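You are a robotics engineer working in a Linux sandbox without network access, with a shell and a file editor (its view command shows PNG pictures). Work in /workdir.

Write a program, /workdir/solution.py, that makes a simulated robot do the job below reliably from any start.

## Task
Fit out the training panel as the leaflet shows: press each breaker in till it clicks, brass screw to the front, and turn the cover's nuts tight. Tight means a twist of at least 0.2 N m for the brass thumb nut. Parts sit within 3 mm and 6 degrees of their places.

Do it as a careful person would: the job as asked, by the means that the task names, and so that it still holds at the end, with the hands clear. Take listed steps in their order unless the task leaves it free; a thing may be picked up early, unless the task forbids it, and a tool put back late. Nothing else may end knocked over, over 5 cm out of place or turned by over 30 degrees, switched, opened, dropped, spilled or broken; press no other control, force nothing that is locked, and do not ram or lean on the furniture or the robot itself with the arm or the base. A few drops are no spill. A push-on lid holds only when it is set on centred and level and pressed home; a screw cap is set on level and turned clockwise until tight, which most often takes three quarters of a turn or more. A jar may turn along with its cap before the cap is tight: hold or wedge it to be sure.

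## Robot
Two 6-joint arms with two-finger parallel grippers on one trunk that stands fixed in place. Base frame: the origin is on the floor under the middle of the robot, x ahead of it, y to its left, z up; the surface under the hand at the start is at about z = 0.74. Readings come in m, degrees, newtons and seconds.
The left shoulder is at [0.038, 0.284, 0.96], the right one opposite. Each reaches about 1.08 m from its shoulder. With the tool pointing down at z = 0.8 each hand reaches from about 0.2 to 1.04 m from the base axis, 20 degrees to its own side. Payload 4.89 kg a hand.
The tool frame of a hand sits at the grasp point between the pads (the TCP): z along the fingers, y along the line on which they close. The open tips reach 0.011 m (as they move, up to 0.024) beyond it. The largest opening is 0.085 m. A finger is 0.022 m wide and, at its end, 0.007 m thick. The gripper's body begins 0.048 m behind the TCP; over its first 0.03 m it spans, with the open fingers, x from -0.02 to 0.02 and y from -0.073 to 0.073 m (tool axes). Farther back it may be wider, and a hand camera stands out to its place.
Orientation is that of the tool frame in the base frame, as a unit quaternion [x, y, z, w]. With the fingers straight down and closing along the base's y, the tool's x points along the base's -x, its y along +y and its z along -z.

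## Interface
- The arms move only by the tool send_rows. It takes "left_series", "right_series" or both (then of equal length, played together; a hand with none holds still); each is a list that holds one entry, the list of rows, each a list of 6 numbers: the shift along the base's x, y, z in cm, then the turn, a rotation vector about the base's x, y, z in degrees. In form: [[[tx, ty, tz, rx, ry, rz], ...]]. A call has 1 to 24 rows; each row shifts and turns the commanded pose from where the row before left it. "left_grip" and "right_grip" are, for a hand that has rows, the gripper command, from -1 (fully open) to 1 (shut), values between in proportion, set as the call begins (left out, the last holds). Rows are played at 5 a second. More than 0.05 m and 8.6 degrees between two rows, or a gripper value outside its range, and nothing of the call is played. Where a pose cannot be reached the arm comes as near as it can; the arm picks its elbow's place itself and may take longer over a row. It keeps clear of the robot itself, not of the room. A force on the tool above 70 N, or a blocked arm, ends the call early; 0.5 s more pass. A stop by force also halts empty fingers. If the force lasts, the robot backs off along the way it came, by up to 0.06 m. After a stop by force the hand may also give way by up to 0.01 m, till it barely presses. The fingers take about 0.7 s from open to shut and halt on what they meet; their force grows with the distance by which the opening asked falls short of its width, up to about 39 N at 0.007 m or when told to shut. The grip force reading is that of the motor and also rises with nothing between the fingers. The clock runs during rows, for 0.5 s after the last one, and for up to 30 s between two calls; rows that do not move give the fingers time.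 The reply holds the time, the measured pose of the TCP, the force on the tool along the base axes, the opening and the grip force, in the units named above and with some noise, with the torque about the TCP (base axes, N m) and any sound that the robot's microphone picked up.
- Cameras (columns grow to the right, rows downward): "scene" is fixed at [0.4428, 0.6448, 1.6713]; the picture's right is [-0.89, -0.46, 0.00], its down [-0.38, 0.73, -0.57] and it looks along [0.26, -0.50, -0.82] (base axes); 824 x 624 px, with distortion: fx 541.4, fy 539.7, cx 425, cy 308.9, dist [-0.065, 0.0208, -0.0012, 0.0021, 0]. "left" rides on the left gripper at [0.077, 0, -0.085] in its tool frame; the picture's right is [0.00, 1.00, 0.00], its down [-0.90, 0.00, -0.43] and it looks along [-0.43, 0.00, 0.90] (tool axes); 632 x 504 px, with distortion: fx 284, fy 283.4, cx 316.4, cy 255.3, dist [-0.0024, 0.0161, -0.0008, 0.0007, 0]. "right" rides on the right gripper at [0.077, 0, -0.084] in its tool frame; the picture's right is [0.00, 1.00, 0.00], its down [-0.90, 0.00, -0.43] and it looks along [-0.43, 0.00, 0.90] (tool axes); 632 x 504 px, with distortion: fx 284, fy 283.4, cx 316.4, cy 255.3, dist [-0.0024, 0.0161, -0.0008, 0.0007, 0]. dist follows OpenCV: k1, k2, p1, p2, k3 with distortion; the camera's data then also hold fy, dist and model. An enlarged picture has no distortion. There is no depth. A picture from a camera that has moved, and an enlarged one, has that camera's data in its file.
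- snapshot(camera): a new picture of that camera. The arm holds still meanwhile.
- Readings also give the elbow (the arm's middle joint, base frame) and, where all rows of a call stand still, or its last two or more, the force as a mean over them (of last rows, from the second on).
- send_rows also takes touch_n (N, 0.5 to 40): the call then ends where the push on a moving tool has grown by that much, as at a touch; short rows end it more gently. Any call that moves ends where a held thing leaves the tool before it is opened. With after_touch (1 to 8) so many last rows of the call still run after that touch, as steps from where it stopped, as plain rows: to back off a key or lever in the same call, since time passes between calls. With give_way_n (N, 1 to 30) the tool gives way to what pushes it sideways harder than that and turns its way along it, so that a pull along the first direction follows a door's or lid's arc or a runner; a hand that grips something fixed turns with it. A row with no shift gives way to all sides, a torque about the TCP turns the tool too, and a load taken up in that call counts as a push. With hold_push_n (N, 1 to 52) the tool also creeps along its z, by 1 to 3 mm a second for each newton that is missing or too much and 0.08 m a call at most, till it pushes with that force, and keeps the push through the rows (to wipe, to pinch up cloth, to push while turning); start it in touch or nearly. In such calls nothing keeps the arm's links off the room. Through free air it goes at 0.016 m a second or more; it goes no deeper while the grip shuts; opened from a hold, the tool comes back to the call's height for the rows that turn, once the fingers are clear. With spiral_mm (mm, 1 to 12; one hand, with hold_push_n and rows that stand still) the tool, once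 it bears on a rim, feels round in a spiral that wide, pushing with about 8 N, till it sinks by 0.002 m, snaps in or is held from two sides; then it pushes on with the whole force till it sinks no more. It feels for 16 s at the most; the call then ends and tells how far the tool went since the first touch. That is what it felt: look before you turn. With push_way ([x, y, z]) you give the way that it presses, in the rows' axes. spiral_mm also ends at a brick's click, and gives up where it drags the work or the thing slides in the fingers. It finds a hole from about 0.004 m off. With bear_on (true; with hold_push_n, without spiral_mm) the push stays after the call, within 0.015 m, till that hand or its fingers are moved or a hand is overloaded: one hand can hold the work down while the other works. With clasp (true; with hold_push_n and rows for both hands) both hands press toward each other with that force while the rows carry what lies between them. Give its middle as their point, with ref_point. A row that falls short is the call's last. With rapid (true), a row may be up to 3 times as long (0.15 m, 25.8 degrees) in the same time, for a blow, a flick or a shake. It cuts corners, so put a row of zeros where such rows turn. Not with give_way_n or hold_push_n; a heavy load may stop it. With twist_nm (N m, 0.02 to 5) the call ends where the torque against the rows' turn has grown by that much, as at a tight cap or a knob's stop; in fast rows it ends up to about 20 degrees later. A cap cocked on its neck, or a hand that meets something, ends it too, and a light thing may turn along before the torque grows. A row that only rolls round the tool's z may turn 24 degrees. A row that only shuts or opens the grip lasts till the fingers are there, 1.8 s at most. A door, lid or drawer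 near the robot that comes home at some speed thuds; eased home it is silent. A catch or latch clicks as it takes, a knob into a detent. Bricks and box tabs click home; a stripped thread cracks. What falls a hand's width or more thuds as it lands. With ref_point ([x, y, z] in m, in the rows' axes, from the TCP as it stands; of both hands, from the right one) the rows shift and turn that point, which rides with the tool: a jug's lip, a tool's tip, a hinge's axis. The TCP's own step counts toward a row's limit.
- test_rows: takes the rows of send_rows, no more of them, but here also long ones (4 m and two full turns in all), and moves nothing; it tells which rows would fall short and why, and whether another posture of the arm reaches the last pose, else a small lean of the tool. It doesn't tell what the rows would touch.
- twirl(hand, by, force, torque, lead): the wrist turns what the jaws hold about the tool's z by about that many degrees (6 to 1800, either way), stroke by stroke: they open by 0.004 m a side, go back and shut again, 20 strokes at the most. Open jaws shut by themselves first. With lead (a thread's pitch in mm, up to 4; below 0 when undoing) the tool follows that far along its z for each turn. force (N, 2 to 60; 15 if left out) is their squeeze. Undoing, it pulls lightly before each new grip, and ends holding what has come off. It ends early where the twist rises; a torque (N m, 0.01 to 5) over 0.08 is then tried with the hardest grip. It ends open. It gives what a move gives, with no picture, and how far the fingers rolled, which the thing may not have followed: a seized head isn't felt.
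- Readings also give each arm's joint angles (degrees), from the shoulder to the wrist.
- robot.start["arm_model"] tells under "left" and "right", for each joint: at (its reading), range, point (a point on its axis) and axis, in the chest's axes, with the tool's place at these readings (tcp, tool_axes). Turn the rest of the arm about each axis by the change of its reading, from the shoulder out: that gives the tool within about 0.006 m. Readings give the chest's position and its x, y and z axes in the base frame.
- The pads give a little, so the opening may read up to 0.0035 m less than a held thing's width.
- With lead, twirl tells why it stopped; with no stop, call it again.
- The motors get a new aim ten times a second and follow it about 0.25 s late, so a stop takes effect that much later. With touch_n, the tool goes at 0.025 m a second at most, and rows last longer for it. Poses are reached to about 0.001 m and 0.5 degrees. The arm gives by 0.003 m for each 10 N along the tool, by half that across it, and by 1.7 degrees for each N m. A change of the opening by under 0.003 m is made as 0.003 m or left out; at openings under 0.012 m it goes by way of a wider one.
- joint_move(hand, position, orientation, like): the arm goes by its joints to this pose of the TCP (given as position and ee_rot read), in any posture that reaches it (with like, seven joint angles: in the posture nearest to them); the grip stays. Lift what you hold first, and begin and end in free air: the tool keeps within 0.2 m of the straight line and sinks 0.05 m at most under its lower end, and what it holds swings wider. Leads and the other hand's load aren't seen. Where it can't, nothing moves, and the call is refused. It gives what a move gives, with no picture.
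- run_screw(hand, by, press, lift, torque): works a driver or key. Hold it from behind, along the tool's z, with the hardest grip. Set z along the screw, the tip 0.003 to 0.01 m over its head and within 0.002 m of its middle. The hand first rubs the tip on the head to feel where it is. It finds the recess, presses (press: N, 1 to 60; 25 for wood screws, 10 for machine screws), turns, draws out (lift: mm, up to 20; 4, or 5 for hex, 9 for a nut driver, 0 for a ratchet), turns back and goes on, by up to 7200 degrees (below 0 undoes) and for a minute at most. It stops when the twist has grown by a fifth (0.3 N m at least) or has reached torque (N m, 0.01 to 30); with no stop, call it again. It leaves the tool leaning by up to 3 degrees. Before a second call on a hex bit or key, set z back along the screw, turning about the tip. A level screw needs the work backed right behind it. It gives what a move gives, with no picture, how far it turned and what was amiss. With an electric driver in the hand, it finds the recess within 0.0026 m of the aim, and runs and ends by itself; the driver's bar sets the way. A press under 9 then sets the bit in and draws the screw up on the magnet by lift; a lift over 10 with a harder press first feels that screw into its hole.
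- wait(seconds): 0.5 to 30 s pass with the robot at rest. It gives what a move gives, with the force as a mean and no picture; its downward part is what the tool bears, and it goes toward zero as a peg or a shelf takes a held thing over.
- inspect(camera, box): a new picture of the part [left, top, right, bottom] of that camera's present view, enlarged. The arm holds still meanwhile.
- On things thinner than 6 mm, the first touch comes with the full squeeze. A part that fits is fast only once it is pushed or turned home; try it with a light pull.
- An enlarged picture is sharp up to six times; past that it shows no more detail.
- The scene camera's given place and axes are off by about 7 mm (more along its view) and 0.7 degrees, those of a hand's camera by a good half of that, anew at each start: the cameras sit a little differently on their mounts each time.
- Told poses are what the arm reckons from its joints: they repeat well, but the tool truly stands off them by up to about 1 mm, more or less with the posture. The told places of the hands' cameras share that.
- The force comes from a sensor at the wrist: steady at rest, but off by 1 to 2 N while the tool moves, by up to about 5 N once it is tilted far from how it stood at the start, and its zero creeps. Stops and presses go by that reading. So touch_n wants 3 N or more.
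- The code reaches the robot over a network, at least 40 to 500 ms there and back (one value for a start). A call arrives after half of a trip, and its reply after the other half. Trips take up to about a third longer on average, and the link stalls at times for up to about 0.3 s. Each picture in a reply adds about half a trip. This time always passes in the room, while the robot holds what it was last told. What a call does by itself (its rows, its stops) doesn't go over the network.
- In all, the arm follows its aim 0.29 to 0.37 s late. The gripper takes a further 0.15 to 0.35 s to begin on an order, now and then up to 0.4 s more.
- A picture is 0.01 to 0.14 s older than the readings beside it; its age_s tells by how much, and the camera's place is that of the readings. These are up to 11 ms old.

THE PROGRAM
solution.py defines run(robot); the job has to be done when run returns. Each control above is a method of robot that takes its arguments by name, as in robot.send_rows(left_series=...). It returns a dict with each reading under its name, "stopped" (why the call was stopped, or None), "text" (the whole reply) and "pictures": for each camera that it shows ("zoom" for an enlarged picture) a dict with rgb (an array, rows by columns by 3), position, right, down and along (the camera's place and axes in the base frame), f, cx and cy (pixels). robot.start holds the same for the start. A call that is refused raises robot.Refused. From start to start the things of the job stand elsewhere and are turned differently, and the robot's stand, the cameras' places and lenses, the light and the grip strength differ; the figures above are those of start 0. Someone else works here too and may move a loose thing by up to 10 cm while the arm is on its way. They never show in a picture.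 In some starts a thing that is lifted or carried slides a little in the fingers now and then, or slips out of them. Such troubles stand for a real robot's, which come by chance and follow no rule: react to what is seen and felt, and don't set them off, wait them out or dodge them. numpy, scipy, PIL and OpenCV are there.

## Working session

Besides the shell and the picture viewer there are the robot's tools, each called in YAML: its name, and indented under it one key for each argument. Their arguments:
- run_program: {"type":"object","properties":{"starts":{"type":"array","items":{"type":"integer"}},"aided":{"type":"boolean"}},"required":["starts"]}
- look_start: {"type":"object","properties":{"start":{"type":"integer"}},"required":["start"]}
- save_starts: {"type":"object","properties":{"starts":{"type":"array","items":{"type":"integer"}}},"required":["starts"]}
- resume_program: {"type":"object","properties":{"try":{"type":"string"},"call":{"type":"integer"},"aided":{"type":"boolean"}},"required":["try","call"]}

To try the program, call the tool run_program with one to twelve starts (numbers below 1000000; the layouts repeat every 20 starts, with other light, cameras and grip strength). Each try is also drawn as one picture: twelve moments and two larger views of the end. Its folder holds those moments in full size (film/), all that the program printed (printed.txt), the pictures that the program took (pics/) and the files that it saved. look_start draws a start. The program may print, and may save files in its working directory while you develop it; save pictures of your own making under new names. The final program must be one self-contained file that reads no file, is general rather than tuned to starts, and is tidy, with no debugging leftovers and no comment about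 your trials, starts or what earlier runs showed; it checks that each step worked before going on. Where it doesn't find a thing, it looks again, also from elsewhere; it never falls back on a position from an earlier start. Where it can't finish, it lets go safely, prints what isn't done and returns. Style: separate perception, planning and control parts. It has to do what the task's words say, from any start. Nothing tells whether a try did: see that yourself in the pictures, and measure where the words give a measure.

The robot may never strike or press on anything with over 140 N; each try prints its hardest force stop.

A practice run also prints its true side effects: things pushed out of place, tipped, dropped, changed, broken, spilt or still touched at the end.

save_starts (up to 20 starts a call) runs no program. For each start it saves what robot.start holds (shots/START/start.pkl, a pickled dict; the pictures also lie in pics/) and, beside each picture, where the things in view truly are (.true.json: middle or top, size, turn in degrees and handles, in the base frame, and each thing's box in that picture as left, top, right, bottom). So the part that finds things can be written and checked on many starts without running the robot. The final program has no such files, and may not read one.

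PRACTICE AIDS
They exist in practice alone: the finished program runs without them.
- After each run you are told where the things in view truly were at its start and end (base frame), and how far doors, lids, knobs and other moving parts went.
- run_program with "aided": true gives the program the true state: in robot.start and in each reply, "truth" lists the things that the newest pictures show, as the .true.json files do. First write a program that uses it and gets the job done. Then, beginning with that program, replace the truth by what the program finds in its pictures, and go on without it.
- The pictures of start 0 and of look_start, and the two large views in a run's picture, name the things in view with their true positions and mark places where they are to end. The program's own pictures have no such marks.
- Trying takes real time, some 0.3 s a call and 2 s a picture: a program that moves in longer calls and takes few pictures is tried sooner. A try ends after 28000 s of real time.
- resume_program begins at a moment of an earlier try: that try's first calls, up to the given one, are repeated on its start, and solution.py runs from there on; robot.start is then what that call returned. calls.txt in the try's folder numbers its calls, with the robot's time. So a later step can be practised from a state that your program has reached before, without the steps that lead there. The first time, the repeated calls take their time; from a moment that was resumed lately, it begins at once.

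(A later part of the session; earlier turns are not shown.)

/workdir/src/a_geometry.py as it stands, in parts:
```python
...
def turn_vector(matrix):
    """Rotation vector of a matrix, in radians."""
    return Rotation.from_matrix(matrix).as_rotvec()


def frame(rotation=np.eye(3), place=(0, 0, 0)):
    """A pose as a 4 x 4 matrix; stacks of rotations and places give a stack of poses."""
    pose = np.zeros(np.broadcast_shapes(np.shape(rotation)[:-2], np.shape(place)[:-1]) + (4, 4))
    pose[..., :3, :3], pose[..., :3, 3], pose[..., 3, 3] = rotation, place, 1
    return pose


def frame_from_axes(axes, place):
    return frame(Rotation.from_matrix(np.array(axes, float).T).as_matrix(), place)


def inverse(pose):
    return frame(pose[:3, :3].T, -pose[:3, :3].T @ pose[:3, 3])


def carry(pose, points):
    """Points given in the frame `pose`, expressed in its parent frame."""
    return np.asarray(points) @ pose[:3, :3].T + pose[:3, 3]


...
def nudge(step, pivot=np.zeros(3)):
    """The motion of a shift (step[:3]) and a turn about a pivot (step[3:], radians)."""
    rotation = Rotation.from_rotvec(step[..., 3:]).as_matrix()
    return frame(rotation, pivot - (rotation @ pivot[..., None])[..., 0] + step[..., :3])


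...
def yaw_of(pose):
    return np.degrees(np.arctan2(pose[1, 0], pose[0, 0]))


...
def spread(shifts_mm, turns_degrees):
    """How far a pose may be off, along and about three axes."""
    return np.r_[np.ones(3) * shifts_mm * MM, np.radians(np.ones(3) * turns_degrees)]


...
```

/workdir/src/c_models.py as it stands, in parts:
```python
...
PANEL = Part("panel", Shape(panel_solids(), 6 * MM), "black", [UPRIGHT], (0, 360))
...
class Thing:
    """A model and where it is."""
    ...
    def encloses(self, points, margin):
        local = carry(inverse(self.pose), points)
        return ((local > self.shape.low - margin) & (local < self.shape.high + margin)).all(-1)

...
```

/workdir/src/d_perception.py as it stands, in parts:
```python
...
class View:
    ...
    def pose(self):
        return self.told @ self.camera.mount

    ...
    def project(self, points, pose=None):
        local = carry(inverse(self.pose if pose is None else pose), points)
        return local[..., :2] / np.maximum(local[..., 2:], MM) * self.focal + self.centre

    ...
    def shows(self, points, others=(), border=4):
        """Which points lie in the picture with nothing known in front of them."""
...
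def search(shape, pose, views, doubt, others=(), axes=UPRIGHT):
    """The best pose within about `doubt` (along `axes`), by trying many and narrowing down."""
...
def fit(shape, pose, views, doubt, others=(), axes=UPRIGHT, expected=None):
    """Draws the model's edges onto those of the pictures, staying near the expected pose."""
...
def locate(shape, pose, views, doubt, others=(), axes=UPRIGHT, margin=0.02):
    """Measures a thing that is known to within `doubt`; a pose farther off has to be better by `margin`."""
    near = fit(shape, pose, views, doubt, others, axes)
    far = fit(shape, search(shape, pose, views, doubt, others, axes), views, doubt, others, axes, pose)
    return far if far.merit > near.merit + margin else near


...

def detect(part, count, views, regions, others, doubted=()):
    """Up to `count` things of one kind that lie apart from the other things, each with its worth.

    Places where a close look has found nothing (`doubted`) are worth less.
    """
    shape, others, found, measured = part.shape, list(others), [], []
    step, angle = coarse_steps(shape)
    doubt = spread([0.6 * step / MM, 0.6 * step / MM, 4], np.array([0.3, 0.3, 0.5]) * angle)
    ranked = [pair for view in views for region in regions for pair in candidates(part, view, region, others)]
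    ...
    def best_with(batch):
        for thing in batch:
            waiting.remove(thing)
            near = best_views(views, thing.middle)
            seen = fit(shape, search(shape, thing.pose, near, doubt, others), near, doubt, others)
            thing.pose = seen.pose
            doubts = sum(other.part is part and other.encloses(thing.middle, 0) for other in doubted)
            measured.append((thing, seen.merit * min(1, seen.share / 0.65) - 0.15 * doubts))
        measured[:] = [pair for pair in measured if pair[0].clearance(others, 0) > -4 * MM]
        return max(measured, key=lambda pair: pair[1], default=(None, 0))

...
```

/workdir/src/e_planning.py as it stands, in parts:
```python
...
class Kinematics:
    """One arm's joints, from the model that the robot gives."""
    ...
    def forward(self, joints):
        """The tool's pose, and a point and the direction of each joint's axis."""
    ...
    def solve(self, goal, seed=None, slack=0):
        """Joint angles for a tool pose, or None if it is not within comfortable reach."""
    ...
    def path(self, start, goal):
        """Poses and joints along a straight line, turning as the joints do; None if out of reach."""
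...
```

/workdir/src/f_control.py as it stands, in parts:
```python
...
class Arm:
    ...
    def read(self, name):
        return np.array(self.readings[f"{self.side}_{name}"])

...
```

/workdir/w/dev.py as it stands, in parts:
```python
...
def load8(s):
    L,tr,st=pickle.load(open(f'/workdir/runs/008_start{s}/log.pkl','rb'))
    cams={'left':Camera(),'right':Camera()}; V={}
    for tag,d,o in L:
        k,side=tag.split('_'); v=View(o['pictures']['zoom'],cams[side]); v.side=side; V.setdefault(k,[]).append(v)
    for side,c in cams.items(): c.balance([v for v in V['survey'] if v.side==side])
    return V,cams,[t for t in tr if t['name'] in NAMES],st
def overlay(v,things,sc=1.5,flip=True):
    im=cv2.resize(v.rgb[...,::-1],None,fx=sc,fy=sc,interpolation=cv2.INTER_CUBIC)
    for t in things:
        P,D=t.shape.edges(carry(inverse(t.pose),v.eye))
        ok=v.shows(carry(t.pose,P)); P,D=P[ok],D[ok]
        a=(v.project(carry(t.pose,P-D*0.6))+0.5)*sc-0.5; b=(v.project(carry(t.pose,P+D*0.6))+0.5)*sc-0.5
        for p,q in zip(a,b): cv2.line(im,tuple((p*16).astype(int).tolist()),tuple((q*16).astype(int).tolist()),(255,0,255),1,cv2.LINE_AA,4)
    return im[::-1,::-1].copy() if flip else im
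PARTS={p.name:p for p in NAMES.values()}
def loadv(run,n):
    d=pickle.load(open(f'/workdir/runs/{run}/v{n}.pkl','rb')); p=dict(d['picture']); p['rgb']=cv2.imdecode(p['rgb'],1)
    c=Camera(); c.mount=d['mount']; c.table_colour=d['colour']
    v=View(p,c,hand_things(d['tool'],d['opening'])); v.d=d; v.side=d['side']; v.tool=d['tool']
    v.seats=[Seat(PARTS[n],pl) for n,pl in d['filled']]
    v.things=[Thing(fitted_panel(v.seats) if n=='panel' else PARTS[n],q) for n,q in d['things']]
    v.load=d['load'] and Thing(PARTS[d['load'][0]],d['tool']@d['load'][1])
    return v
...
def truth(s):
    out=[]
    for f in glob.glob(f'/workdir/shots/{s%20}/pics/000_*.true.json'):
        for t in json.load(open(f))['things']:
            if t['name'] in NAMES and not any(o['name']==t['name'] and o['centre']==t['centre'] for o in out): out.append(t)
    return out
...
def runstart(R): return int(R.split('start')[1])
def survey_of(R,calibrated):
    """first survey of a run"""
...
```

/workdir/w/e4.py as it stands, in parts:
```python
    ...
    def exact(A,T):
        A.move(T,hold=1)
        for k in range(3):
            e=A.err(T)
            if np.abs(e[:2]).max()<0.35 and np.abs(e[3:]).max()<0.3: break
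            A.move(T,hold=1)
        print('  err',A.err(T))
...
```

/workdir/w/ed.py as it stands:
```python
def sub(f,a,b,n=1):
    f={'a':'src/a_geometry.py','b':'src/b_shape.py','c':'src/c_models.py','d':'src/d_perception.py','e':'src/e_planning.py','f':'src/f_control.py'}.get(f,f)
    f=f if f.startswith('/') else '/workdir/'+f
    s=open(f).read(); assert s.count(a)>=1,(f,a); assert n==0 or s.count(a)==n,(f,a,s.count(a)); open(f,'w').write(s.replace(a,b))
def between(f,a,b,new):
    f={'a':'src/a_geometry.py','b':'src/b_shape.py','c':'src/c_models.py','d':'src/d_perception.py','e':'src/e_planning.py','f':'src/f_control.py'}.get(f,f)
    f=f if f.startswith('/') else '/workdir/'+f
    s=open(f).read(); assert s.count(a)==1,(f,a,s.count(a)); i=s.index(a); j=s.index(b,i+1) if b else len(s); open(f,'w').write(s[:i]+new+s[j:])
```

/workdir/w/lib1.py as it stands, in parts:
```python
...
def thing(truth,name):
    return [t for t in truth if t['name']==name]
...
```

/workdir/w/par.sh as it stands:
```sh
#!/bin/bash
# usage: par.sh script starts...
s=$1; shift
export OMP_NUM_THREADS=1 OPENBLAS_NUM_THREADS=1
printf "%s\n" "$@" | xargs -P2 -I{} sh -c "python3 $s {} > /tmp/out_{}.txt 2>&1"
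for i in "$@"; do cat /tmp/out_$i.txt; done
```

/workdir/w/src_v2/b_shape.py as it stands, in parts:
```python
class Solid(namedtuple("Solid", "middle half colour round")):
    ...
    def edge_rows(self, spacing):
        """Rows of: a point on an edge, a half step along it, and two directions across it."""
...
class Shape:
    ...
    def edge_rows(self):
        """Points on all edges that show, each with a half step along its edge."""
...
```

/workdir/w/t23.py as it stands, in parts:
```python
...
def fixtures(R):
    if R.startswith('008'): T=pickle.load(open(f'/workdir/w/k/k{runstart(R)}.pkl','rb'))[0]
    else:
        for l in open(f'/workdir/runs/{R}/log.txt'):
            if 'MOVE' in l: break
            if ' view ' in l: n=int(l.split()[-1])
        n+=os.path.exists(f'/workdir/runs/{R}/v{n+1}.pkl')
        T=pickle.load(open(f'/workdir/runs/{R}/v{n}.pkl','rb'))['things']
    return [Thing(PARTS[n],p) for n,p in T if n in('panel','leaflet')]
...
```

```bash
cat /tmp/base23.txt; cd /workdir; grep -H -B3 -A1 "left the tool" runs/0*/log.txt | cut -c1-250
```

```text
008 0 47s cove 91 | red  71 65 57 | blue 64 63 55 | yell 75 60/19 | main 70/28 | grou 54 | thum 85 80/28 | neut 59/22
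008 1 54s cove 70 | red  65 62 60 | blue 68 63 53 | yell 71 63/25 | main 52 | grou 54 | thum 83[e2 y-0 t10/0] 75/26 | neut 60/36
008 10 51s cove 87 | red  71 69 64 | blue 66 64 63 | yell 82 74 | main 65/18 | grou 67 | thum 92 87/31 | neut 71/28
008 13 43s cove 86 | red  75 75 65 | blue 89 65 58 | yell 84 74 | main 57/12 | grou 71 | thum 87 87/18 | neut 62/31
008 14 49s cove 96 | red  74 66 62 | blue 64 60 60 | yell 79 78/40 | main 64/30 | grou 69 | thum 88 82/15 | neut 66/27
008 15 47s cove 92 | red  78 64 64 | blue 71 60 51 | yell 82 70 | main 60 | grou 77 | thum 87 89/17 | neut 65/31
008 16 46s cove 73 | red  70 70 69 | blue 62 60 60 | yell 81 75 | main 74/24 | grou 54 | thum 79 78/14 | neut 57/43
008 4 45s cove 91 | red  69 60 59 | blue 57 50 44 | yell 75 58 | main 50/31 | grou 63 | thum 90 86/3 | neut 73/37
008 5 42s cove 86 | red  80[e9 y0 t0/0] 76 74 | blue 71 64 63 | yell 81 69 | main 63/25 | grou 69 | thum 80 79/14 | neut 60/35
008 6 44s cove 92 | red  67 64 56 | blue 68 64 70 | yell 72 69/23 | main 57/32 | grou 72 | thum 90 88/19 | neut 64/31
009 4 44s cove 91 | red  68 61 61 | blue 56 65 56 | yell 80 60/24 | main 61/17 | grou 60 | thum 90 89/13 | neut 75/39
010 11 45s cove 97 | red  66 61 59 | blue 57 56 57 | yell 60 50[e15 y180 t92/0]/21 | main 56/22 | grou 74 | thum 91 87/19 | neut 70/34
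010 2 64s cove 82 | red  51 49 47 | blue 57 47 44 | yell 67 58 | main 46/20 | grou 48 | thum 82 40/5 | neut 49/32
010 7 51s cove 71 | red  65 60 56 | blue 64 56 52 | yell 76 56/21 | main 54/19 | grou 42/14 | thum 77 66/16 | neut 47[e577 y-9 t80/0]/44
010 8 52s cove 89 | red  63 61 57 | blue 66 64 62 | yell 77 67/9 | main 61/25 | grou 65 | thum 90 85/13 | neut 67/40
011 21 62s cove 68 | red  59 57 55 | blue 57 56 51 | yell 58 56/12 | main 56/15 | grou 45 | thum 80 75/14 | neut 48/40
011 26 55s cove 88 | red  66 63 57 | blue 62 61 59 | yell 68 67/32 | main 52/29 | grou 54 | thum 86 83/29 | neut 44/34
011 30 54s cove 89 | red  76 72 62 | blue 66 62 58 | yell 77 74 | main 59/20 | grou 63 | thum 84 83/21 | neut 70/37
011 34 58s cove 94 | red  48 45 45 | blue 49 47 45 | yell 68 57/16 | main 48/31 | grou 59 | thum 90 87/24 | neut 59/28
011 35 44s cove 92 | red  87 73 71 | blue 68 60 56 | yell 86 77 | main 59/22 | grou 67 | thum 84 84/20 | neut 64/32
012 20 45s cove 91 | red  73 72 68 | blue 60 59 50 | yell 76 74/16 | main 58/11 | grou 66 | thum 76[e3 y0 t8/0] 69/31 | neut 67/28
012 23 69s cove 62 | red  52 50 43 | blue 51[e7 y1 t0/0] 40 35 | yell 52 49[e9 y154 t90/90]/33 | main 37[e8 y28 t90/90]/11 | grou 44 | thum 57[e7 y-0 t0/0] 45/25 | neut 38/30
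012 24 44s cove 85 | red  63 56 54 | blue 56 55 54 | yell 76 53 | main 58/18 | grou 55 | thum 88 86/27 | neut 74/32
012 25 52s cove 82 | red  71 70 62 | blue 59 71 56 | yell 71 68 | main 49 | grou 66 | thum 75 74/32 | neut 61/25
012 29 55s cove 89 | red  68 59 52 | blue 65 63 63 | yell 74 61 | main 55/24 | grou 59 | thum 86 86/14 | neut 62/32
012 34 55s cove 94 | red  56 52 52 | blue 55 51 53 | yell 68 62 | main 49/31 | grou 72 | thum 91 87/22 | neut 71/33
runs/009_start4/log.txt-  56  134.5     l send_ 6 {'touch_n': 7} at [-166.2  221.4   39.8] F [-0.4 -0.2  0.4] w 24.8   
runs/009_start4/log.txt-  57  136.1     l send_ 1 {'left_grip': 1.0} at [-166.2  221.4   40. ] F [-0.5 -0.1  0.8] w 9.9   
runs/009_start4/log.txt-  58  137.5 MISHAP ('the neutral bar left the fingers',)
runs/009_start4/log.txt:  58  137.5     l send_ 8 {} at [-166.7  221.4   97.6] F [-0.5  0.3 -0.6] w 0.0  stopped in row 5 (left hand): the held thing left the tool; the commanded pose is now the measured one 
runs/009_start4/log.txt-  59  140.9     l send_ 13 {} at [-320.3  488.4  320.1] F [ 0.1  0.1 -0.1] w 0.0   
--
runs/010_start8/log.txt- 138  284.4     l send_ 6 {'touch_n': 7} at [220.9 -49.2  78.4] F [0.1 0.  1.3] w 56.8   
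runs/010_start8/log.txt- 139  286.5     l send_ 1 {'left_grip': 1.0} at [220.9 -49.1  78.6] F [0.1 0.3 0.9] w 42.0   
runs/010_start8/log.txt- 140  288.0 MISHAP ('the red breaker left the fingers',)
runs/010_start8/log.txt: 140  288.0     l send_ 8 {} at [220.7 -49.4 141.9] F [-0.2  0.3 -0.1] w 25.6  stopped in row 5 (left hand): the held thing left the tool; the commanded pose is now the measured one 
runs/010_start8/log.txt- 141  292.8     l send_ 20 {} at [-432.8 -314.4  319.8] F [0.3 0.2 0.1] w 0.0   
--
runs/012_start34/log.txt- 486 1488.5     l send_ 6 {'touch_n': 7} at [-232.7  195.1   39. ] F [ 0.  -0.5  0.3] w 41.2   
runs/012_start34/log.txt- 487 1490.1     l send_ 1 {'left_grip': 1.0} at [-232.6  195.1   39.3] F [-0.3 -0.4  0.8] w 25.6   
runs/012_start34/log.txt- 488 1492.1 MISHAP ('the thumb nut slipped from the grip',)
runs/012_start34/log.txt: 488 1492.1     l send_ 8 {} at [-232.8  194.9  114.8] F [-0.4 -0.2 -0.4] w 0.0  stopped in row 6 (left hand): the held thing left the tool; the commanded pose is now the measured one 
runs/012_start34/log.txt- 489 1496.8     l send_ 18 {} at [-461.3 -316.7  319.5] F [ 0.1  0.  -0.4] w 0.0   
```

```bash
cd /workdir/w; cat > /tmp/e.py <<'E'
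import sys; sys.path.insert(0,'/workdir/w')
from ed import *
sub('d','''            seen = fit(shape, search(shape, thing.pose, near, doubt, others), near, doubt, others)
            thing.pose = seen.pose
            doubts = sum(other.part is part and other.encloses(thing.middle, 0) for other in doubted)
            measured.append((thing, seen.merit * min(1, seen.share / 0.65) - 0.15 * doubts))
''','''            thing.pose = fit(shape, search(shape, thing.pose, near, doubt, others), near, doubt, others).pose
            doubts = sum(other.part is part and other.encloses(thing.middle, 0) for other in doubted)
            measured.append((thing, worth_of(thing, near, others) - 0.15 * doubts))
''')
sub('d','''def detect(part,''','''def worth_of(thing, views, others):
    """How well the pictures bear a thing out. Each is fitted by itself, as their cameras' places are not exact."""
    seen = [fit(thing.shape, thing.pose, [view], spread(1.5, 0.3), others) for view in views]
    shares = np.array([sighting.share for sighting in seen])
    merits = [sighting.merit for sighting in seen]
    return merits @ shares / (shares.sum() + 1e-6) * min(1, shares.max(initial=0) / 0.65)


def detect(part,''')
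E
python3 /tmp/e.py; time ./par.sh t23.py 012_start23 010_start7 011_start21 011_start26 011_start34 010_start2 010_start11 008_start16 008_start4 008_start14
```

```text
012 23 89s cove 87 | red  68 54 50 | blue 54[e7 y1 t0/0] 54 53 | yell 57 57[e9 y168 t90/90]/32 | main 45[e22 y164 t90/90]/14 | grou 55 | thum 79 54/23 | neut 51/31
010 7 69s cove 92 | red  75 69 64 | blue 72 65 54 | yell 87 73/25 | main 66/20 | grou 54 | thum 83 89/20 | neut 57/34
011 21 78s cove 89 | red  80 80 67 | blue 76 76 66 | yell 81 74/14 | main 66/15 | grou 62 | thum 89 83/18 | neut 63/38
011 26 75s cove 88 | red  70 68 59 | blue 67 63 60 | yell 71 67/20 | main 57/29 | grou 59 | thum 86 84/33 | neut 55/30
011 34 77s cove 94 | red  72 70 48 | blue 58 53 59 | yell 74 70/16 | main 68/27 | grou 73 | thum 92 87/25 | neut 70/28
010 2 70s cove 86 | red  75 67 65 | blue 69 63 59 | yell 82 76 | main 64/19 | grou 55 | thum 83 45/6 | neut 55/31
010 11 64s cove 96 | red  69 63 61 | blue 59 56 56 | yell 64 48[e15 y180 t92/0]/23 | main 57/23 | grou 74 | thum 90 90/19 | neut 72/36
008 16 58s cove 86 | red  73 73 68 | blue 65 63 60 | yell 80 79 | main 81/29 | grou 68 | thum 91 91/16 | neut 67/40
008 4 55s cove 91 | red  71 69 66 | blue 58 52 52 | yell 78 63 | main 58/31 | grou 62 | thum 89 80/3 | neut 73/43
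008 14 59s cove 96 | red  74 68 64 | blue 65 63 63 | yell 79 78/38 | main 72/30 | grou 70 | thum 88 83/17 | neut 70/28
real	5m57.391s
user	11m15.236s
sys	0m22.270s
```

```bash
cd /workdir/w; cat > t24.py <<'E'
from t23 import *
R=sys.argv[1]; V=survey_of(R,True); cams={v.side:v.camera for v in V}
P,L=fixtures(R); tr=truth(runstart(R)); print(P.pose[:3,3],yaw_of(P.pose),[ (t['centre'],t['yaw']) for t in tr if t['name']=='training panel'])
for n in range(0,21):
    v=loadv(R,n); v.camera=cams[v.side]
    s=locate(PANEL.shape,P.pose,[v],spread(5,1.2))
    print(n,v.side,f'{s.merit:.2f} {s.share:.2f}',(carry(s.pose,PANEL.shape.middle)-P.middle)*1000,np.degrees(turn_vector(s.pose[:3,:3]@P.pose[:3,:3].T)), 'tool',v.tool[:3,3], 'cam-in-tool',((inverse(v.tool)@v.told)[:3,3]*1000).round(1))
T=pickle.load(open(f'/workdir/runs/{R}/v23.pkl','rb'))['things']; T=[Thing(PARTS[n],p) for n,p in T]
cv2.imwrite('/tmp/a.png',np.vstack([np.hstack([overlay(V[k],T,1.5) for k in ks]) for ks in ((0,1),(4,6))]))
E
python3 t24.py 012_start23
```

```text
[0.625 0.07  0.74 ] -89.30427838884782 [([0.625, 0.07, 0.776], -90.0)]
0 right 0.16 0.16 [ 3.282  2.022 -0.534] [ 1.587  0.325 -0.199] tool [ 0.529 -0.36   1.09 ] cam-in-tool [ 75.9   0.3 -84.4]
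1 right 0.00 0.00 [0. 0. 0.] [0. 0. 0.] tool [ 0.782 -0.36   1.09 ] cam-in-tool [ 76.5   0.1 -84.5]
2 right 0.88 0.54 [-1.55  -0.15   2.478] [-0.351  0.407  0.051] tool [ 0.78  -0.09   1.091] cam-in-tool [ 76.2   0.6 -84.1]
3 right 0.72 0.85 [-1.8    2.731 -0.293] [0.031 0.882 0.011] tool [ 0.53  -0.089  1.09 ] cam-in-tool [ 76.4   0.3 -83.6]
4 left 0.73 0.46 [ 3.108  1.688 -1.565] [ 0.349  0.074 -0.218] tool [0.53  0.379 1.09 ] cam-in-tool [ 77.1  -0.  -84.7]
5 left 0.72 0.20 [ 3.528 -0.601 -2.932] [ 0.465 -0.286 -0.019] tool [0.78  0.381 1.089] cam-in-tool [ 77.7  -0.2 -84.3]
6 left 0.72 0.72 [ 0.197 -0.896 -0.809] [ 0.704 -0.026 -0.13 ] tool [0.781 0.11  1.091] cam-in-tool [ 77.6   0.1 -84.5]
7 left 0.66 1.00 [ 0.168  1.526 -0.007] [ 0.573 -0.006 -0.106] tool [0.53  0.109 1.091] cam-in-tool [ 77.   -0.1 -84.4]
8 left 0.00 0.00 [0. 0. 0.] [0. 0. 0.] tool [0.614 0.07  1.202] cam-in-tool [ 77.6  -0.2 -84.9]
9 left 0.76 0.93 [-0.17  -0.25   0.387] [ 0.008 -0.128  0.047] tool [0.558 0.111 0.987] cam-in-tool [ 77.1  -0.3 -84.6]
10 left 0.78 0.87 [-0.905  0.093 -0.388] [0.166 0.303 0.059] tool [0.586 0.041 0.977] cam-in-tool [ 77.6   0.2 -84.3]
11 left 0.74 0.61 [-0.151 -0.591  0.025] [ 0.103  0.698 -0.13 ] tool [0.625 0.123 0.917] cam-in-tool [ 77.3   0.7 -84.5]
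12 left 0.73 0.96 [-0.44  -0.373 -0.469] [ 0.269 -0.393 -0.125] tool [0.661 0.047 1.007] cam-in-tool [ 77.3  -0.6 -84.2]
13 left 0.81 0.76 [-1.086  0.35  -0.239] [-0.823 -0.133 -0.105] tool [0.576 0.045 0.917] cam-in-tool [ 76.3   0.4 -84.4]
14 left 0.73 0.78 [-0.532 -0.47   0.471] [-0.408 -0.32   0.086] tool [0.634 0.116 0.977] cam-in-tool [ 76.9  -0.5 -84.1]
15 right 0.70 0.90 [0.035 0.713 0.875] [-0.746  0.496 -0.021] tool [0.564 0.02  0.988] cam-in-tool [ 76.6  -0.6 -83.9]
16 right 0.66 0.78 [0.626 0.142 0.988] [-0.655 -0.602 -0.029] tool [0.642 0.025 0.977] cam-in-tool [ 76.8  -0.7 -84.2]
17 right 0.83 0.78 [0.009 0.934 0.87 ] [-0.464 -0.61   0.015] tool [0.573 0.087 0.917] cam-in-tool [ 77.9  -0.3 -84. ]
18 right 0.73 0.94 [0.893 1.141 0.551] [-0.522  0.516  0.022] tool [0.656 0.099 1.007] cam-in-tool [ 76.    0.2 -84.2]
19 right 0.74 0.65 [ 1.026 -0.357  0.949] [0.541 0.024 0.004] tool [0.634 0.017 0.916] cam-in-tool [ 77.4   0.6 -83.9]
20 right 0.77 0.89 [0.851 1.135 1.071] [ 0.132  0.843 -0.   ] tool [0.583 0.093 0.977] cam-in-tool [ 76.6   0.8 -84.1]
```

View /tmp/a.png

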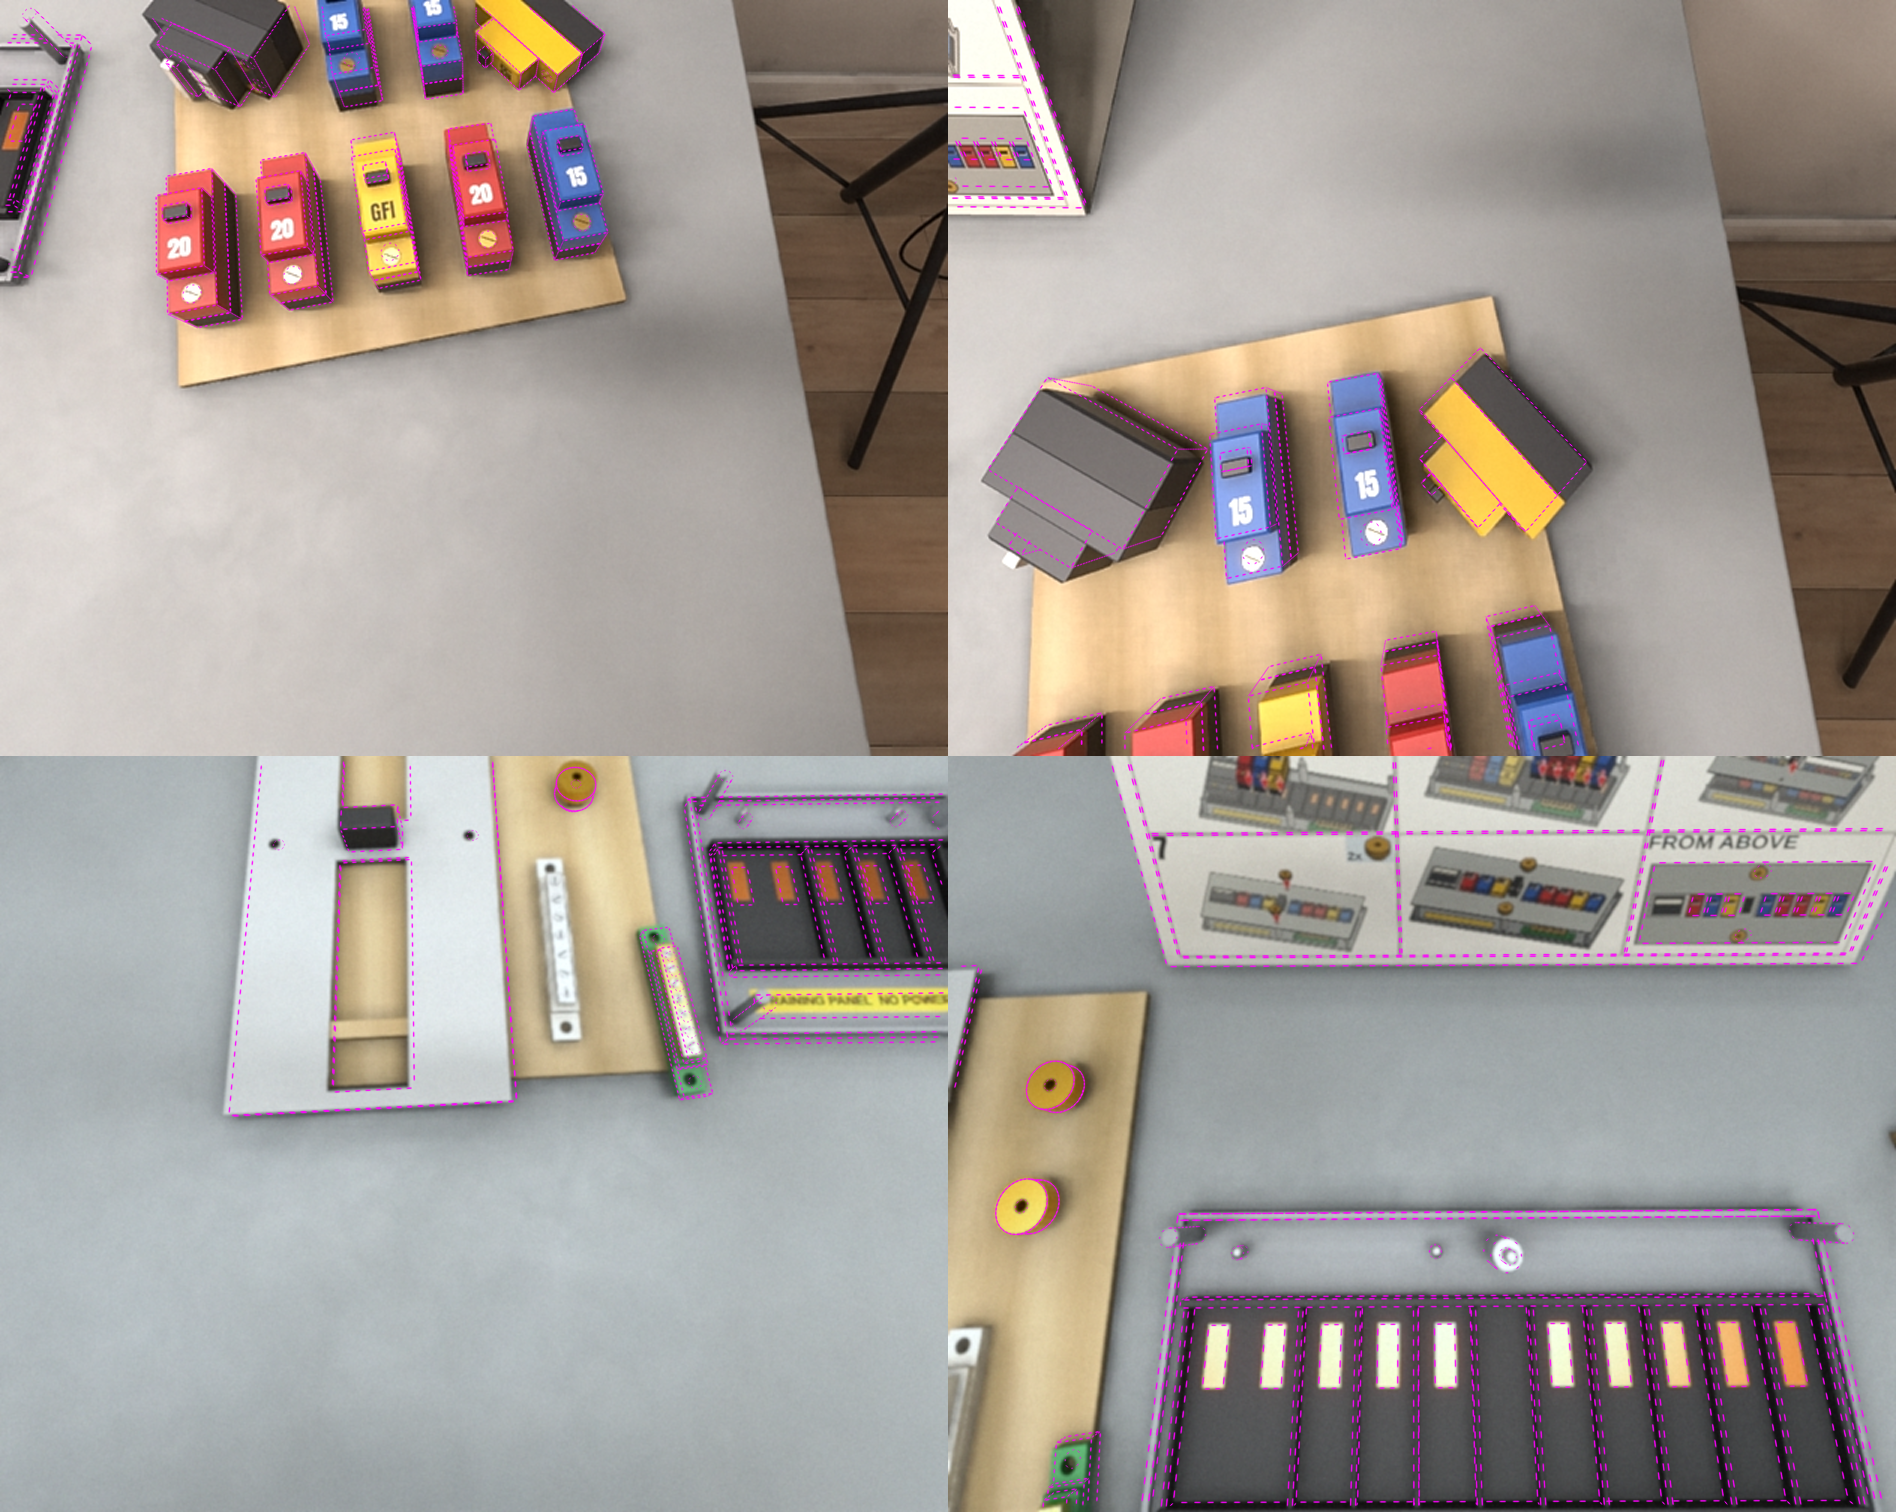

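```bash
cd /workdir/w; cat > t25.py <<'E'
from t23 import *
def cal_views(R):
    if R.startswith('008'):
        V,cams,tr,st=load8(runstart(R))
        for k,m in pickle.load(open(f'/workdir/w/k/k{runstart(R)}.pkl','rb'))[1].items(): cams[k].mount=m
        return V['cal'],V['survey'],cams
    S=survey_of(R,True); cams={v.side:v.camera for v in S}; ns=[]
    L=open(f'/workdir/runs/{R}/log.txt').read().split('\n'); last=max(i for i,l in enumerate(L) if 'calibrate' in l)
    for l in L[:last]:
        if 'detect' in l: ns=[]
        if ' view ' in l: ns.append(int(l.split()[-1]))
    V=[loadv(R,n) for n in ns]
    for v in V: v.camera=cams[v.side]
    return V,S,cams
if __name__=='__main__':
  for R in sys.argv[1:]:
    V,S,cams=cal_views(R); P,L=fixtures(R); pts=P.shape.edge_rows[::12,0]; T=[]
    for v in V:
        s=locate(P.shape,P.pose,[v],spread(3,1.2))
        if s.merit>0.3:
            sh=pts[v.shows(carry(s.pose,pts))]; T.append((v,sh,v.project(carry(s.pose,sh))))
    def run(mask):
        def res(x):
            pose=nudge(np.r_[x[:3]*0.01,0,0,x[3]*0.03],P.middle)@P.pose; out=[]
            for v,sh,px in T:
                y=x[4:].reshape(2,-1)[int(v.side=='right')]; k=y[6:]*0.01*mask
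                c=carry(inverse(v.told@nudge(y[:6]*spread(4,0.5))),carry(pose,sh)); n=c[:,:2]/c[:,2:]
                out.append(((n*(1+k[0])+k[1:3])*v.focal+v.centre-px).ravel())
            return np.concatenate(out+[3*x])
        s=least_squares(res,np.zeros(4+18),loss='soft_l1'); y=s.x[4:].reshape(2,-1)
        return f'{np.sqrt(np.mean(s.fun**2)):.2f}'+(f' {(y[:,6:]).round(2).tolist()} z{s.x[2]*10:.1f}' if mask.all() else '')
    print(R,len(T),run(np.zeros(3)),run(np.array([1,0,0])),run(np.ones(3)))
E
time ./par.sh t25.py $(cat calibrated.txt)
```

```text
008_start0 9 0.95 0.94 0.92 [[-0.05, 0.08, -0.36], [1.07, 0.66, 0.89]] z0.1
008_start1 12 0.95 0.94 0.94 [[-0.6, -0.31, -0.44], [0.27, 0.1, 0.2]] z0.0
008_start10 12 0.84 0.84 0.82 [[0.56, -0.14, 0.28], [-0.7, -0.04, -0.75]] z0.0
008_start13 12 0.81 0.80 0.79 [[-0.66, 0.03, -0.52], [0.33, -0.01, 0.08]] z0.0
008_start14 10 0.53 0.52 0.51 [[0.7, 0.03, 0.24], [-0.44, -0.23, -0.44]] z-0.1
008_start15 12 1.09 1.07 1.06 [[-1.34, -0.02, -1.06], [1.17, -0.13, 0.86]] z-0.0
008_start16 12 0.66 0.65 0.64 [[0.45, -0.01, 0.36], [-0.46, -0.14, -0.36]] z0.0
008_start4 12 0.56 0.55 0.55 [[-0.09, -0.27, -0.03], [0.4, 0.22, -0.02]] z-0.0
008_start5 12 0.46 0.45 0.45 [[-0.2, -0.05, -0.2], [-0.0, -0.16, -0.27]] z0.0
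008_start6 12 0.91 0.88 0.88 [[-0.84, -0.01, -0.49], [1.01, 0.05, 0.12]] z-0.0
009_start4 12 0.56 0.56 0.56 [[-0.49, -0.06, -0.24], [-0.02, 0.26, 0.0]] z0.0
010_start11 12 0.30 0.29 0.29 [[0.14, -0.11, -0.07], [0.05, -0.2, 0.12]] z0.0
010_start2 12 0.90 0.90 0.89 [[0.01, -0.07, -0.42], [-0.84, 0.07, -0.84]] z0.1
010_start7 12 0.98 0.98 0.97 [[0.84, -0.07, 0.56], [0.06, -0.29, -0.31]] z0.0
010_start8 12 0.64 0.64 0.63 [[-0.39, -0.16, -0.33], [-0.06, 0.03, -0.44]] z0.0
011_start21 12 0.43 0.42 0.42 [[-0.31, 0.02, -0.23], [0.41, 0.09, 0.24]] z-0.0
011_start26 12 0.96 0.95 0.95 [[0.18, -0.2, -0.19], [-0.54, 0.19, -0.46]] z-0.0
011_start30 12 0.86 0.85 0.85 [[0.01, -0.33, 0.02], [-0.6, 0.15, -0.31]] z-0.0
011_start34 12 0.89 0.87 0.86 [[-0.66, 0.07, -0.09], [1.35, -0.0, 1.31]] z0.1
011_start35 12 0.85 0.85 0.85 [[-0.07, 0.13, 0.0], [0.74, -0.02, 0.48]] z-0.0
012_start20 12 1.22 1.21 1.19 [[-0.87, -0.27, -0.18], [-0.03, 0.85, -0.06]] z0.0
012_start23 12 1.19 1.17 1.16 [[0.93, -0.25, 0.12], [-1.56, -0.29, -1.19]] z0.0
012_start24 12 1.13 1.12 1.12 [[-0.97, 0.15, -0.45], [0.11, 0.15, -0.01]] z-0.0
012_start25 12 0.82 0.81 0.81 [[0.25, -0.02, -0.14], [-0.43, -0.17, -0.75]] z0.0
012_start29 12 0.76 0.76 0.76 [[0.34, -0.11, 0.37], [0.18, -0.26, 0.25]] z-0.0
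012_start34 12 0.89 0.88 0.86 [[-0.71, 0.04, -0.37], [1.51, 0.04, 1.38]] z0.2
real	0m53.453s
user	1m41.325s
sys	0m3.078s
```

```bash
cd /workdir/w; cat > t26.py <<'E'
from t25 import *
st=pickle.load(open('/workdir/shots/0/start.pkl','rb'))
for R in sys.argv[1:]:
    st=pickle.load(open(f'/workdir/shots/{runstart(R)%20}/start.pkl','rb'))
    chest=frame_from_axes(st['chest axes'],st['chest position']); K={s:Kinematics(st['arm_model'][s],chest) for s in('left','right')}
    V,S,cams=cal_views(R); P,L=fixtures(R); pts=P.shape.edge_rows[::12,0]; T=[]
    for v in V+S:
        s=locate(P.shape,P.pose,[v],spread(3,1.2))
        if s.merit>0.5 and s.share>0.4:
            sh=pts[v.shows(carry(s.pose,pts))]; T.append((v,sh,v.project(carry(s.pose,sh))))
            v.j=K[v.side].solve(v.tool,slack=40); _,v.jp,v.ja=K[v.side].forward(v.j)
    nom={v.side:inverse(v.tool)@v.told for v in V}
    def run(kind):
        def res(x):
            pose=nudge(np.r_[x[:3]*0.01,0,0,x[3]*0.03],P.middle)@P.pose; out=[]
            for v,sh,px in T:
                y=x[4:].reshape(2,-1)[int(v.side=='right')]; cam=v.tool@nom[v.side] if kind=='tool' else v.told
                cam=cam@nudge(y[:6]*spread(4,0.5)); z=y[6:]
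                if kind=='base': cam=nudge(z*spread(2,0.5),v.eye)@cam
                if kind=='joint':
                    for k in range(5,-1,-1): cam=nudge(np.r_[0,0,0,v.ja[k]*z[k]*np.radians(0.3)],v.jp[k])@cam
                out.append((v.project(carry(pose,sh),cam)-px).ravel())
            return np.concatenate(out+[3*x])
        s=least_squares(res,np.zeros(4+24),loss='soft_l1'); y=s.x[4:].reshape(2,-1)
        return f'{kind} {np.sqrt(np.mean(s.fun**2)):.2f}'+(f' {(y[:,6:]).round(1).tolist()}' if kind in('base','joint') else '')
    print(R,len(T),*[run(k) for k in('cam','tool','base','joint')],sep='\n   ')
    if R=='012_start23':
        for v in V+S: 
            d=inverse(nom[v.side])@inverse(v.tool)@v.told; print(v.side,(v.tool[:3,:3]@nom[v.side][:3,:3]@d[:3,3]*1000).round(2),np.degrees(turn_vector(d[:3,:3])).round(2))
E
time ./par.sh t26.py 012_start23 012_start20 012_start24 010_start7 011_start26 010_start11
```

```text
012_start23
   17
   cam 1.07
   tool 0.65
   base 0.24 [[0.5, 0.1, -0.2, 0.3, 0.1, -0.2], [-0.5, -0.2, 0.2, 0.1, 0.1, -0.1]]
   joint 0.22 [[-0.3, -0.5, 0.1, -0.2, 0.5, -0.1], [0.3, -0.4, -0.3, -0.6, -0.1, -0.1]]
left [-0.27  0.3   0.32] [ 0.11  0.1  -0.13]
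left [-0.96  0.06 -0.22] [ 0.05  0.02 -0.11]
left [-1.16 -0.36  0.34] [ 0.1   0.03 -0.09]
left [-0.39  0.1   0.06] [ 0.03  0.03 -0.24]
left [-0.09 -0.97  0.2 ] [ 0.05  0.01 -0.15]
left [ 0.  0. -0.] [ 0. -0.  0.]
right [ 0.99 -0.99 -0.11] [-0.13  0.08  0.01]
right [1.42 0.3  0.  ] [0.04 0.06 0.01]
right [ 1.51  0.55 -0.1 ] [-0.06  0.   -0.03]
right [0.78 0.01 0.06] [ 0.04 -0.07 -0.12]
right [-0.32  0.74 -0.23] [-0.13 -0.03 -0.13]
right [-0. -0.  0.] [ 0. -0. -0.]
right [ 0.68 -0.43  0.26] [ 0.04 -0.    0.  ]
right [ 0.08 -0.7   0.36] [-0.06 -0.03 -0.  ]
right [ 0.37 -0.1  -0.01] [-0.1  -0.03  0.08]
right [ 0.21 -0.44 -0.49] [ 0.02 -0.05 -0.02]
left [-0.19  0.41  0.6 ] [ 0.15  0.05 -0.04]
left [-0.82  0.26  0.15] [-0.05 -0.03 -0.06]
left [-0.75  0.51  0.31] [ 0.1  -0.03 -0.15]
left [-0.15  0.31  0.21] [ 0.11 -0.02 -0.14]
012_start20
   15
   cam 1.15
   tool 0.48
   base 0.24 [[-0.1, 0.4, 0.1, 0.1, 0.0, -0.1], [0.1, -0.4, -0.1, -0.1, 0.1, -0.3]]
   joint 0.26 [[-0.0, -0.0, 0.0, -0.1, 0.2, -0.2], [-0.3, 0.1, 0.2, -0.1, -0.1, -0.1]]
012_start24
   16
   cam 1.04
   tool 0.42
   base 0.30 [[-0.3, 0.2, 0.2, 0.3, 0.1, -0.0], [0.3, -0.2, -0.2, 0.2, 0.0, -0.0]]
   joint 0.28 [[0.1, -0.2, 0.1, -0.4, 0.3, -0.0], [-0.4, -0.1, 0.1, 0.2, -0.3, -0.2]]
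010_start7
   16
   cam 0.89
   tool 0.60
   base 0.22 [[0.4, -0.1, -0.1, 0.0, -0.1, -0.1], [-0.4, 0.1, 0.1, 0.1, -0.1, -0.1]]
   joint 0.23 [[-0.1, -0.1, -0.1, 0.1, 0.1, -0.0], [0.2, -0.3, 0.2, 0.1, -0.2, 0.2]]
011_start26
   16
   cam 0.88
   tool 0.51
   base 0.24 [[0.2, 0.6, 0.2, -0.4, 0.0, -0.1], [-0.2, -0.5, -0.2, -0.1, -0.0, 0.0]]
   joint 0.20 [[-0.5, -0.1, -0.5, -0.4, -0.5, 0.1], [-0.0, -0.0, -0.2, -0.3, 0.3, -0.1]]
010_start11
   14
   cam 0.29
   tool 0.97
   base 0.22 [[-0.0, -0.1, -0.1, 0.1, 0.0, -0.0], [0.1, 0.1, 0.1, -0.1, 0.2, 0.2]]
   joint 0.23 [[0.1, -0.1, 0.0, -0.1, 0.1, 0.1], [0.1, -0.2, -0.0, -0.4, 0.3, 0.1]]
real	0m19.968s
user	0m38.624s
sys	0m0.901s
```

```bash
cd /workdir/w; python3 - <<'E'
import pickle,numpy as np
L,tr,st=pickle.load(open('/workdir/runs/008_start0/log.pkl','rb'))
print(L[0][1] if not isinstance(L[0][1],dict) else {k:v for k,v in L[0][1].items() if k.startswith('right') })
p=L[0][2]['pictures']['zoom']; print({k:v for k,v in p.items() if k!='rgb'})
E
cat > t27.py <<'E'
from t25 import *
for R in sys.argv[1:]:
    V,S,cams=cal_views(R); P,L=fixtures(R); pts=P.shape.edge_rows[::12,0]; T=[]
    for v in V+S:
        s=locate(P.shape,P.pose,[v],spread(3,1.2))
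        if s.merit>0.5 and s.share>0.4:
            sh=pts[v.shows(carry(s.pose,pts))]; T.append((v,sh,v.project(carry(s.pose,sh))))
    out=[]
    for side in('left','right'):
      TT=[t for t in T if t[0].side==side]
      nom=np.mean([(inverse(v.told)@v.tool)[:3,3] for v,_,_ in TT],0)
      def run(kind,tilt):
        def res(x):
            pose=nudge(np.r_[x[:3]*0.01,x[3:5]*np.radians(0.1)*tilt,x[5]*0.03],P.middle)@P.pose; out=[]
            for v,sh,px in TT:
                cam=frame(v.told[:3,:3],v.tool[:3,3]-v.told[:3,:3]@nom) if kind=='tool' else v.told
                out.append((v.project(carry(pose,sh),cam@nudge(x[6:]*spread(4,0.5)))-px).ravel())
            return np.concatenate(out+[3*x])
        s=least_squares(res,np.zeros(12),loss='soft_l1')
        return f'{kind}{tilt} {np.sqrt(np.mean(s.fun**2)):.2f} {(s.x[6:9]*4).round(1).tolist()}'
      print(R,side[0],len(TT),*[run(k,t) for k in('cam','tool') for t in (0,1)],'old',(cams[side].mount[:3,3]*1000).round(1).tolist())
E
time ./par.sh t27.py 012_start23 012_start20 012_start24 010_start7 011_start26 010_start11 011_start30 011_start35
```

```text
{'right_position': [0.5465, -0.3595, 1.0796], 'right_ee_rot': [0.0, 1.0, 0.001, 0.001], 'right_contact_force': [-0.2, -0.3, -0.2], 'right_torque': [0.04, -0.01, -0.01], 'right_opening': 0.0851, 'right_gripper_force': 0.1, 'right_joint angles': [-8.8, -2.1, 0.0, 101.4, 99.4, 89.9, -8.8], 'right_elbow': [0.0459, -0.4109, 1.3852], "right joints allow a turn about the tool's z of": [180.0, -160.0]}
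{'position': array([ 0.4688, -0.3596,  1.1636]), 'right': array([-7.e-04,  1.e+00,  2.e-04]), 'down': array([9.025e-01, 5.000e-04, 4.307e-01]), 'along': array([ 4.307e-01,  4.000e-04, -9.025e-01]), 'f': 473.4, 'cx': 317.0, 'cy': 423.2, 'age_s': 0.046}
012_start23 l 9 cam0 0.39 [-2.9, -1.1, 7.6] cam1 0.39 [-2.9, -1.1, 7.6] tool0 0.45 [-2.6, -0.9, 7.5] tool1 0.45 [-2.6, -0.9, 7.5] old [-5.1, -2.3, 7.6]
012_start23 r 8 cam0 0.26 [-1.2, 0.6, 5.7] cam1 0.25 [-1.2, 0.6, 5.8] tool0 0.39 [-1.2, -0.0, 5.6] tool1 0.38 [-1.2, 0.0, 5.7] old [-1.8, 4.3, 5.6]
012_start20 l 8 cam0 0.25 [0.2, -5.9, 4.5] cam1 0.25 [0.2, -5.9, 4.5] tool0 0.26 [0.6, -5.6, 4.2] tool1 0.26 [0.6, -5.7, 4.2] old [-2.2, -4.8, 4.1]
012_start20 r 7 cam0 0.32 [-0.1, -4.0, 4.1] cam1 0.32 [-0.1, -4.0, 4.1] tool0 0.27 [-0.8, -3.7, 3.8] tool1 0.27 [-0.8, -3.8, 3.7] old [2.6, -2.8, 3.9]
012_start24 l 8 cam0 0.28 [-4.6, 3.5, 4.8] cam1 0.28 [-4.6, 3.5, 4.8] tool0 0.23 [-4.6, 3.4, 4.5] tool1 0.23 [-4.6, 3.4, 4.4] old [-3.2, 6.1, 4.7]
012_start24 r 8 cam0 0.38 [0.4, -1.0, 13.1] cam1 0.38 [0.4, -1.0, 13.1] tool0 0.37 [-0.0, -0.4, 12.7] tool1 0.37 [-0.0, -0.4, 12.7] old [3.3, -1.1, 12.9]
010_start7 l 8 cam0 0.22 [0.5, 0.5, -1.7] cam1 0.21 [0.5, 0.5, -1.6] tool0 0.28 [0.8, 0.4, -1.7] tool1 0.28 [0.8, 0.4, -1.7] old [-0.9, -2.1, -1.6]
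010_start7 r 8 cam0 0.30 [0.6, 6.2, 5.7] cam1 0.30 [0.5, 6.2, 5.7] tool0 0.39 [1.4, 6.4, 4.5] tool1 0.39 [1.4, 6.4, 4.5] old [-0.9, 6.8, 5.9]
011_start26 l 8 cam0 0.37 [-2.3, 3.6, 3.6] cam1 0.35 [-2.4, 3.6, 3.7] tool0 0.34 [-2.5, 4.1, 3.6] tool1 0.32 [-2.7, 4.1, 3.7] old [-5.1, 3.2, 3.2]
011_start26 r 8 cam0 0.21 [4.2, 0.1, -1.4] cam1 0.21 [4.2, 0.1, -1.4] tool0 0.24 [3.7, -0.2, -1.6] tool1 0.23 [3.7, -0.2, -1.6] old [4.6, 1.9, -1.1]
010_start11 l 7 cam0 0.20 [0.3, -2.3, -1.8] cam1 0.19 [0.4, -2.3, -1.8] tool0 0.18 [0.3, -2.3, -1.7] tool1 0.17 [0.4, -2.3, -1.8] old [0.1, -2.4, -1.6]
010_start11 r 7 cam0 0.31 [0.6, 5.1, -9.4] cam1 0.31 [0.6, 5.1, -9.4] tool0 0.33 [1.3, 5.3, -9.6] tool1 0.33 [1.3, 5.3, -9.6] old [0.3, 5.3, -9.8]
011_start30 l 8 cam0 0.39 [-2.5, -0.4, -14.8] cam1 0.39 [-2.5, -0.4, -14.9] tool0 0.44 [-2.5, -1.0, -14.7] tool1 0.43 [-2.5, -1.0, -14.8] old [-3.2, 1.1, -14.7]
011_start30 r 8 cam0 0.23 [1.9, 2.3, -0.6] cam1 0.23 [1.9, 2.3, -0.6] tool0 0.25 [1.9, 2.8, -1.0] tool1 0.25 [1.9, 2.8, -1.0] old [3.5, 3.3, -1.2]
011_start35 l 8 cam0 0.24 [-3.5, -3.7, -7.1] cam1 0.24 [-3.5, -3.7, -7.1] tool0 0.31 [-3.7, -3.4, -7.7] tool1 0.31 [-3.8, -3.3, -7.7] old [-2.1, -4.5, -7.3]
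011_start35 r 8 cam0 0.28 [-0.2, 5.4, -4.3] cam1 0.28 [-0.2, 5.4, -4.3] tool0 0.41 [0.5, 6.3, -4.9] tool1 0.41 [0.5, 6.3, -4.9] old [-1.7, 4.5, -4.2]
real	0m20.775s
user	0m40.258s
sys	0m0.972s
```

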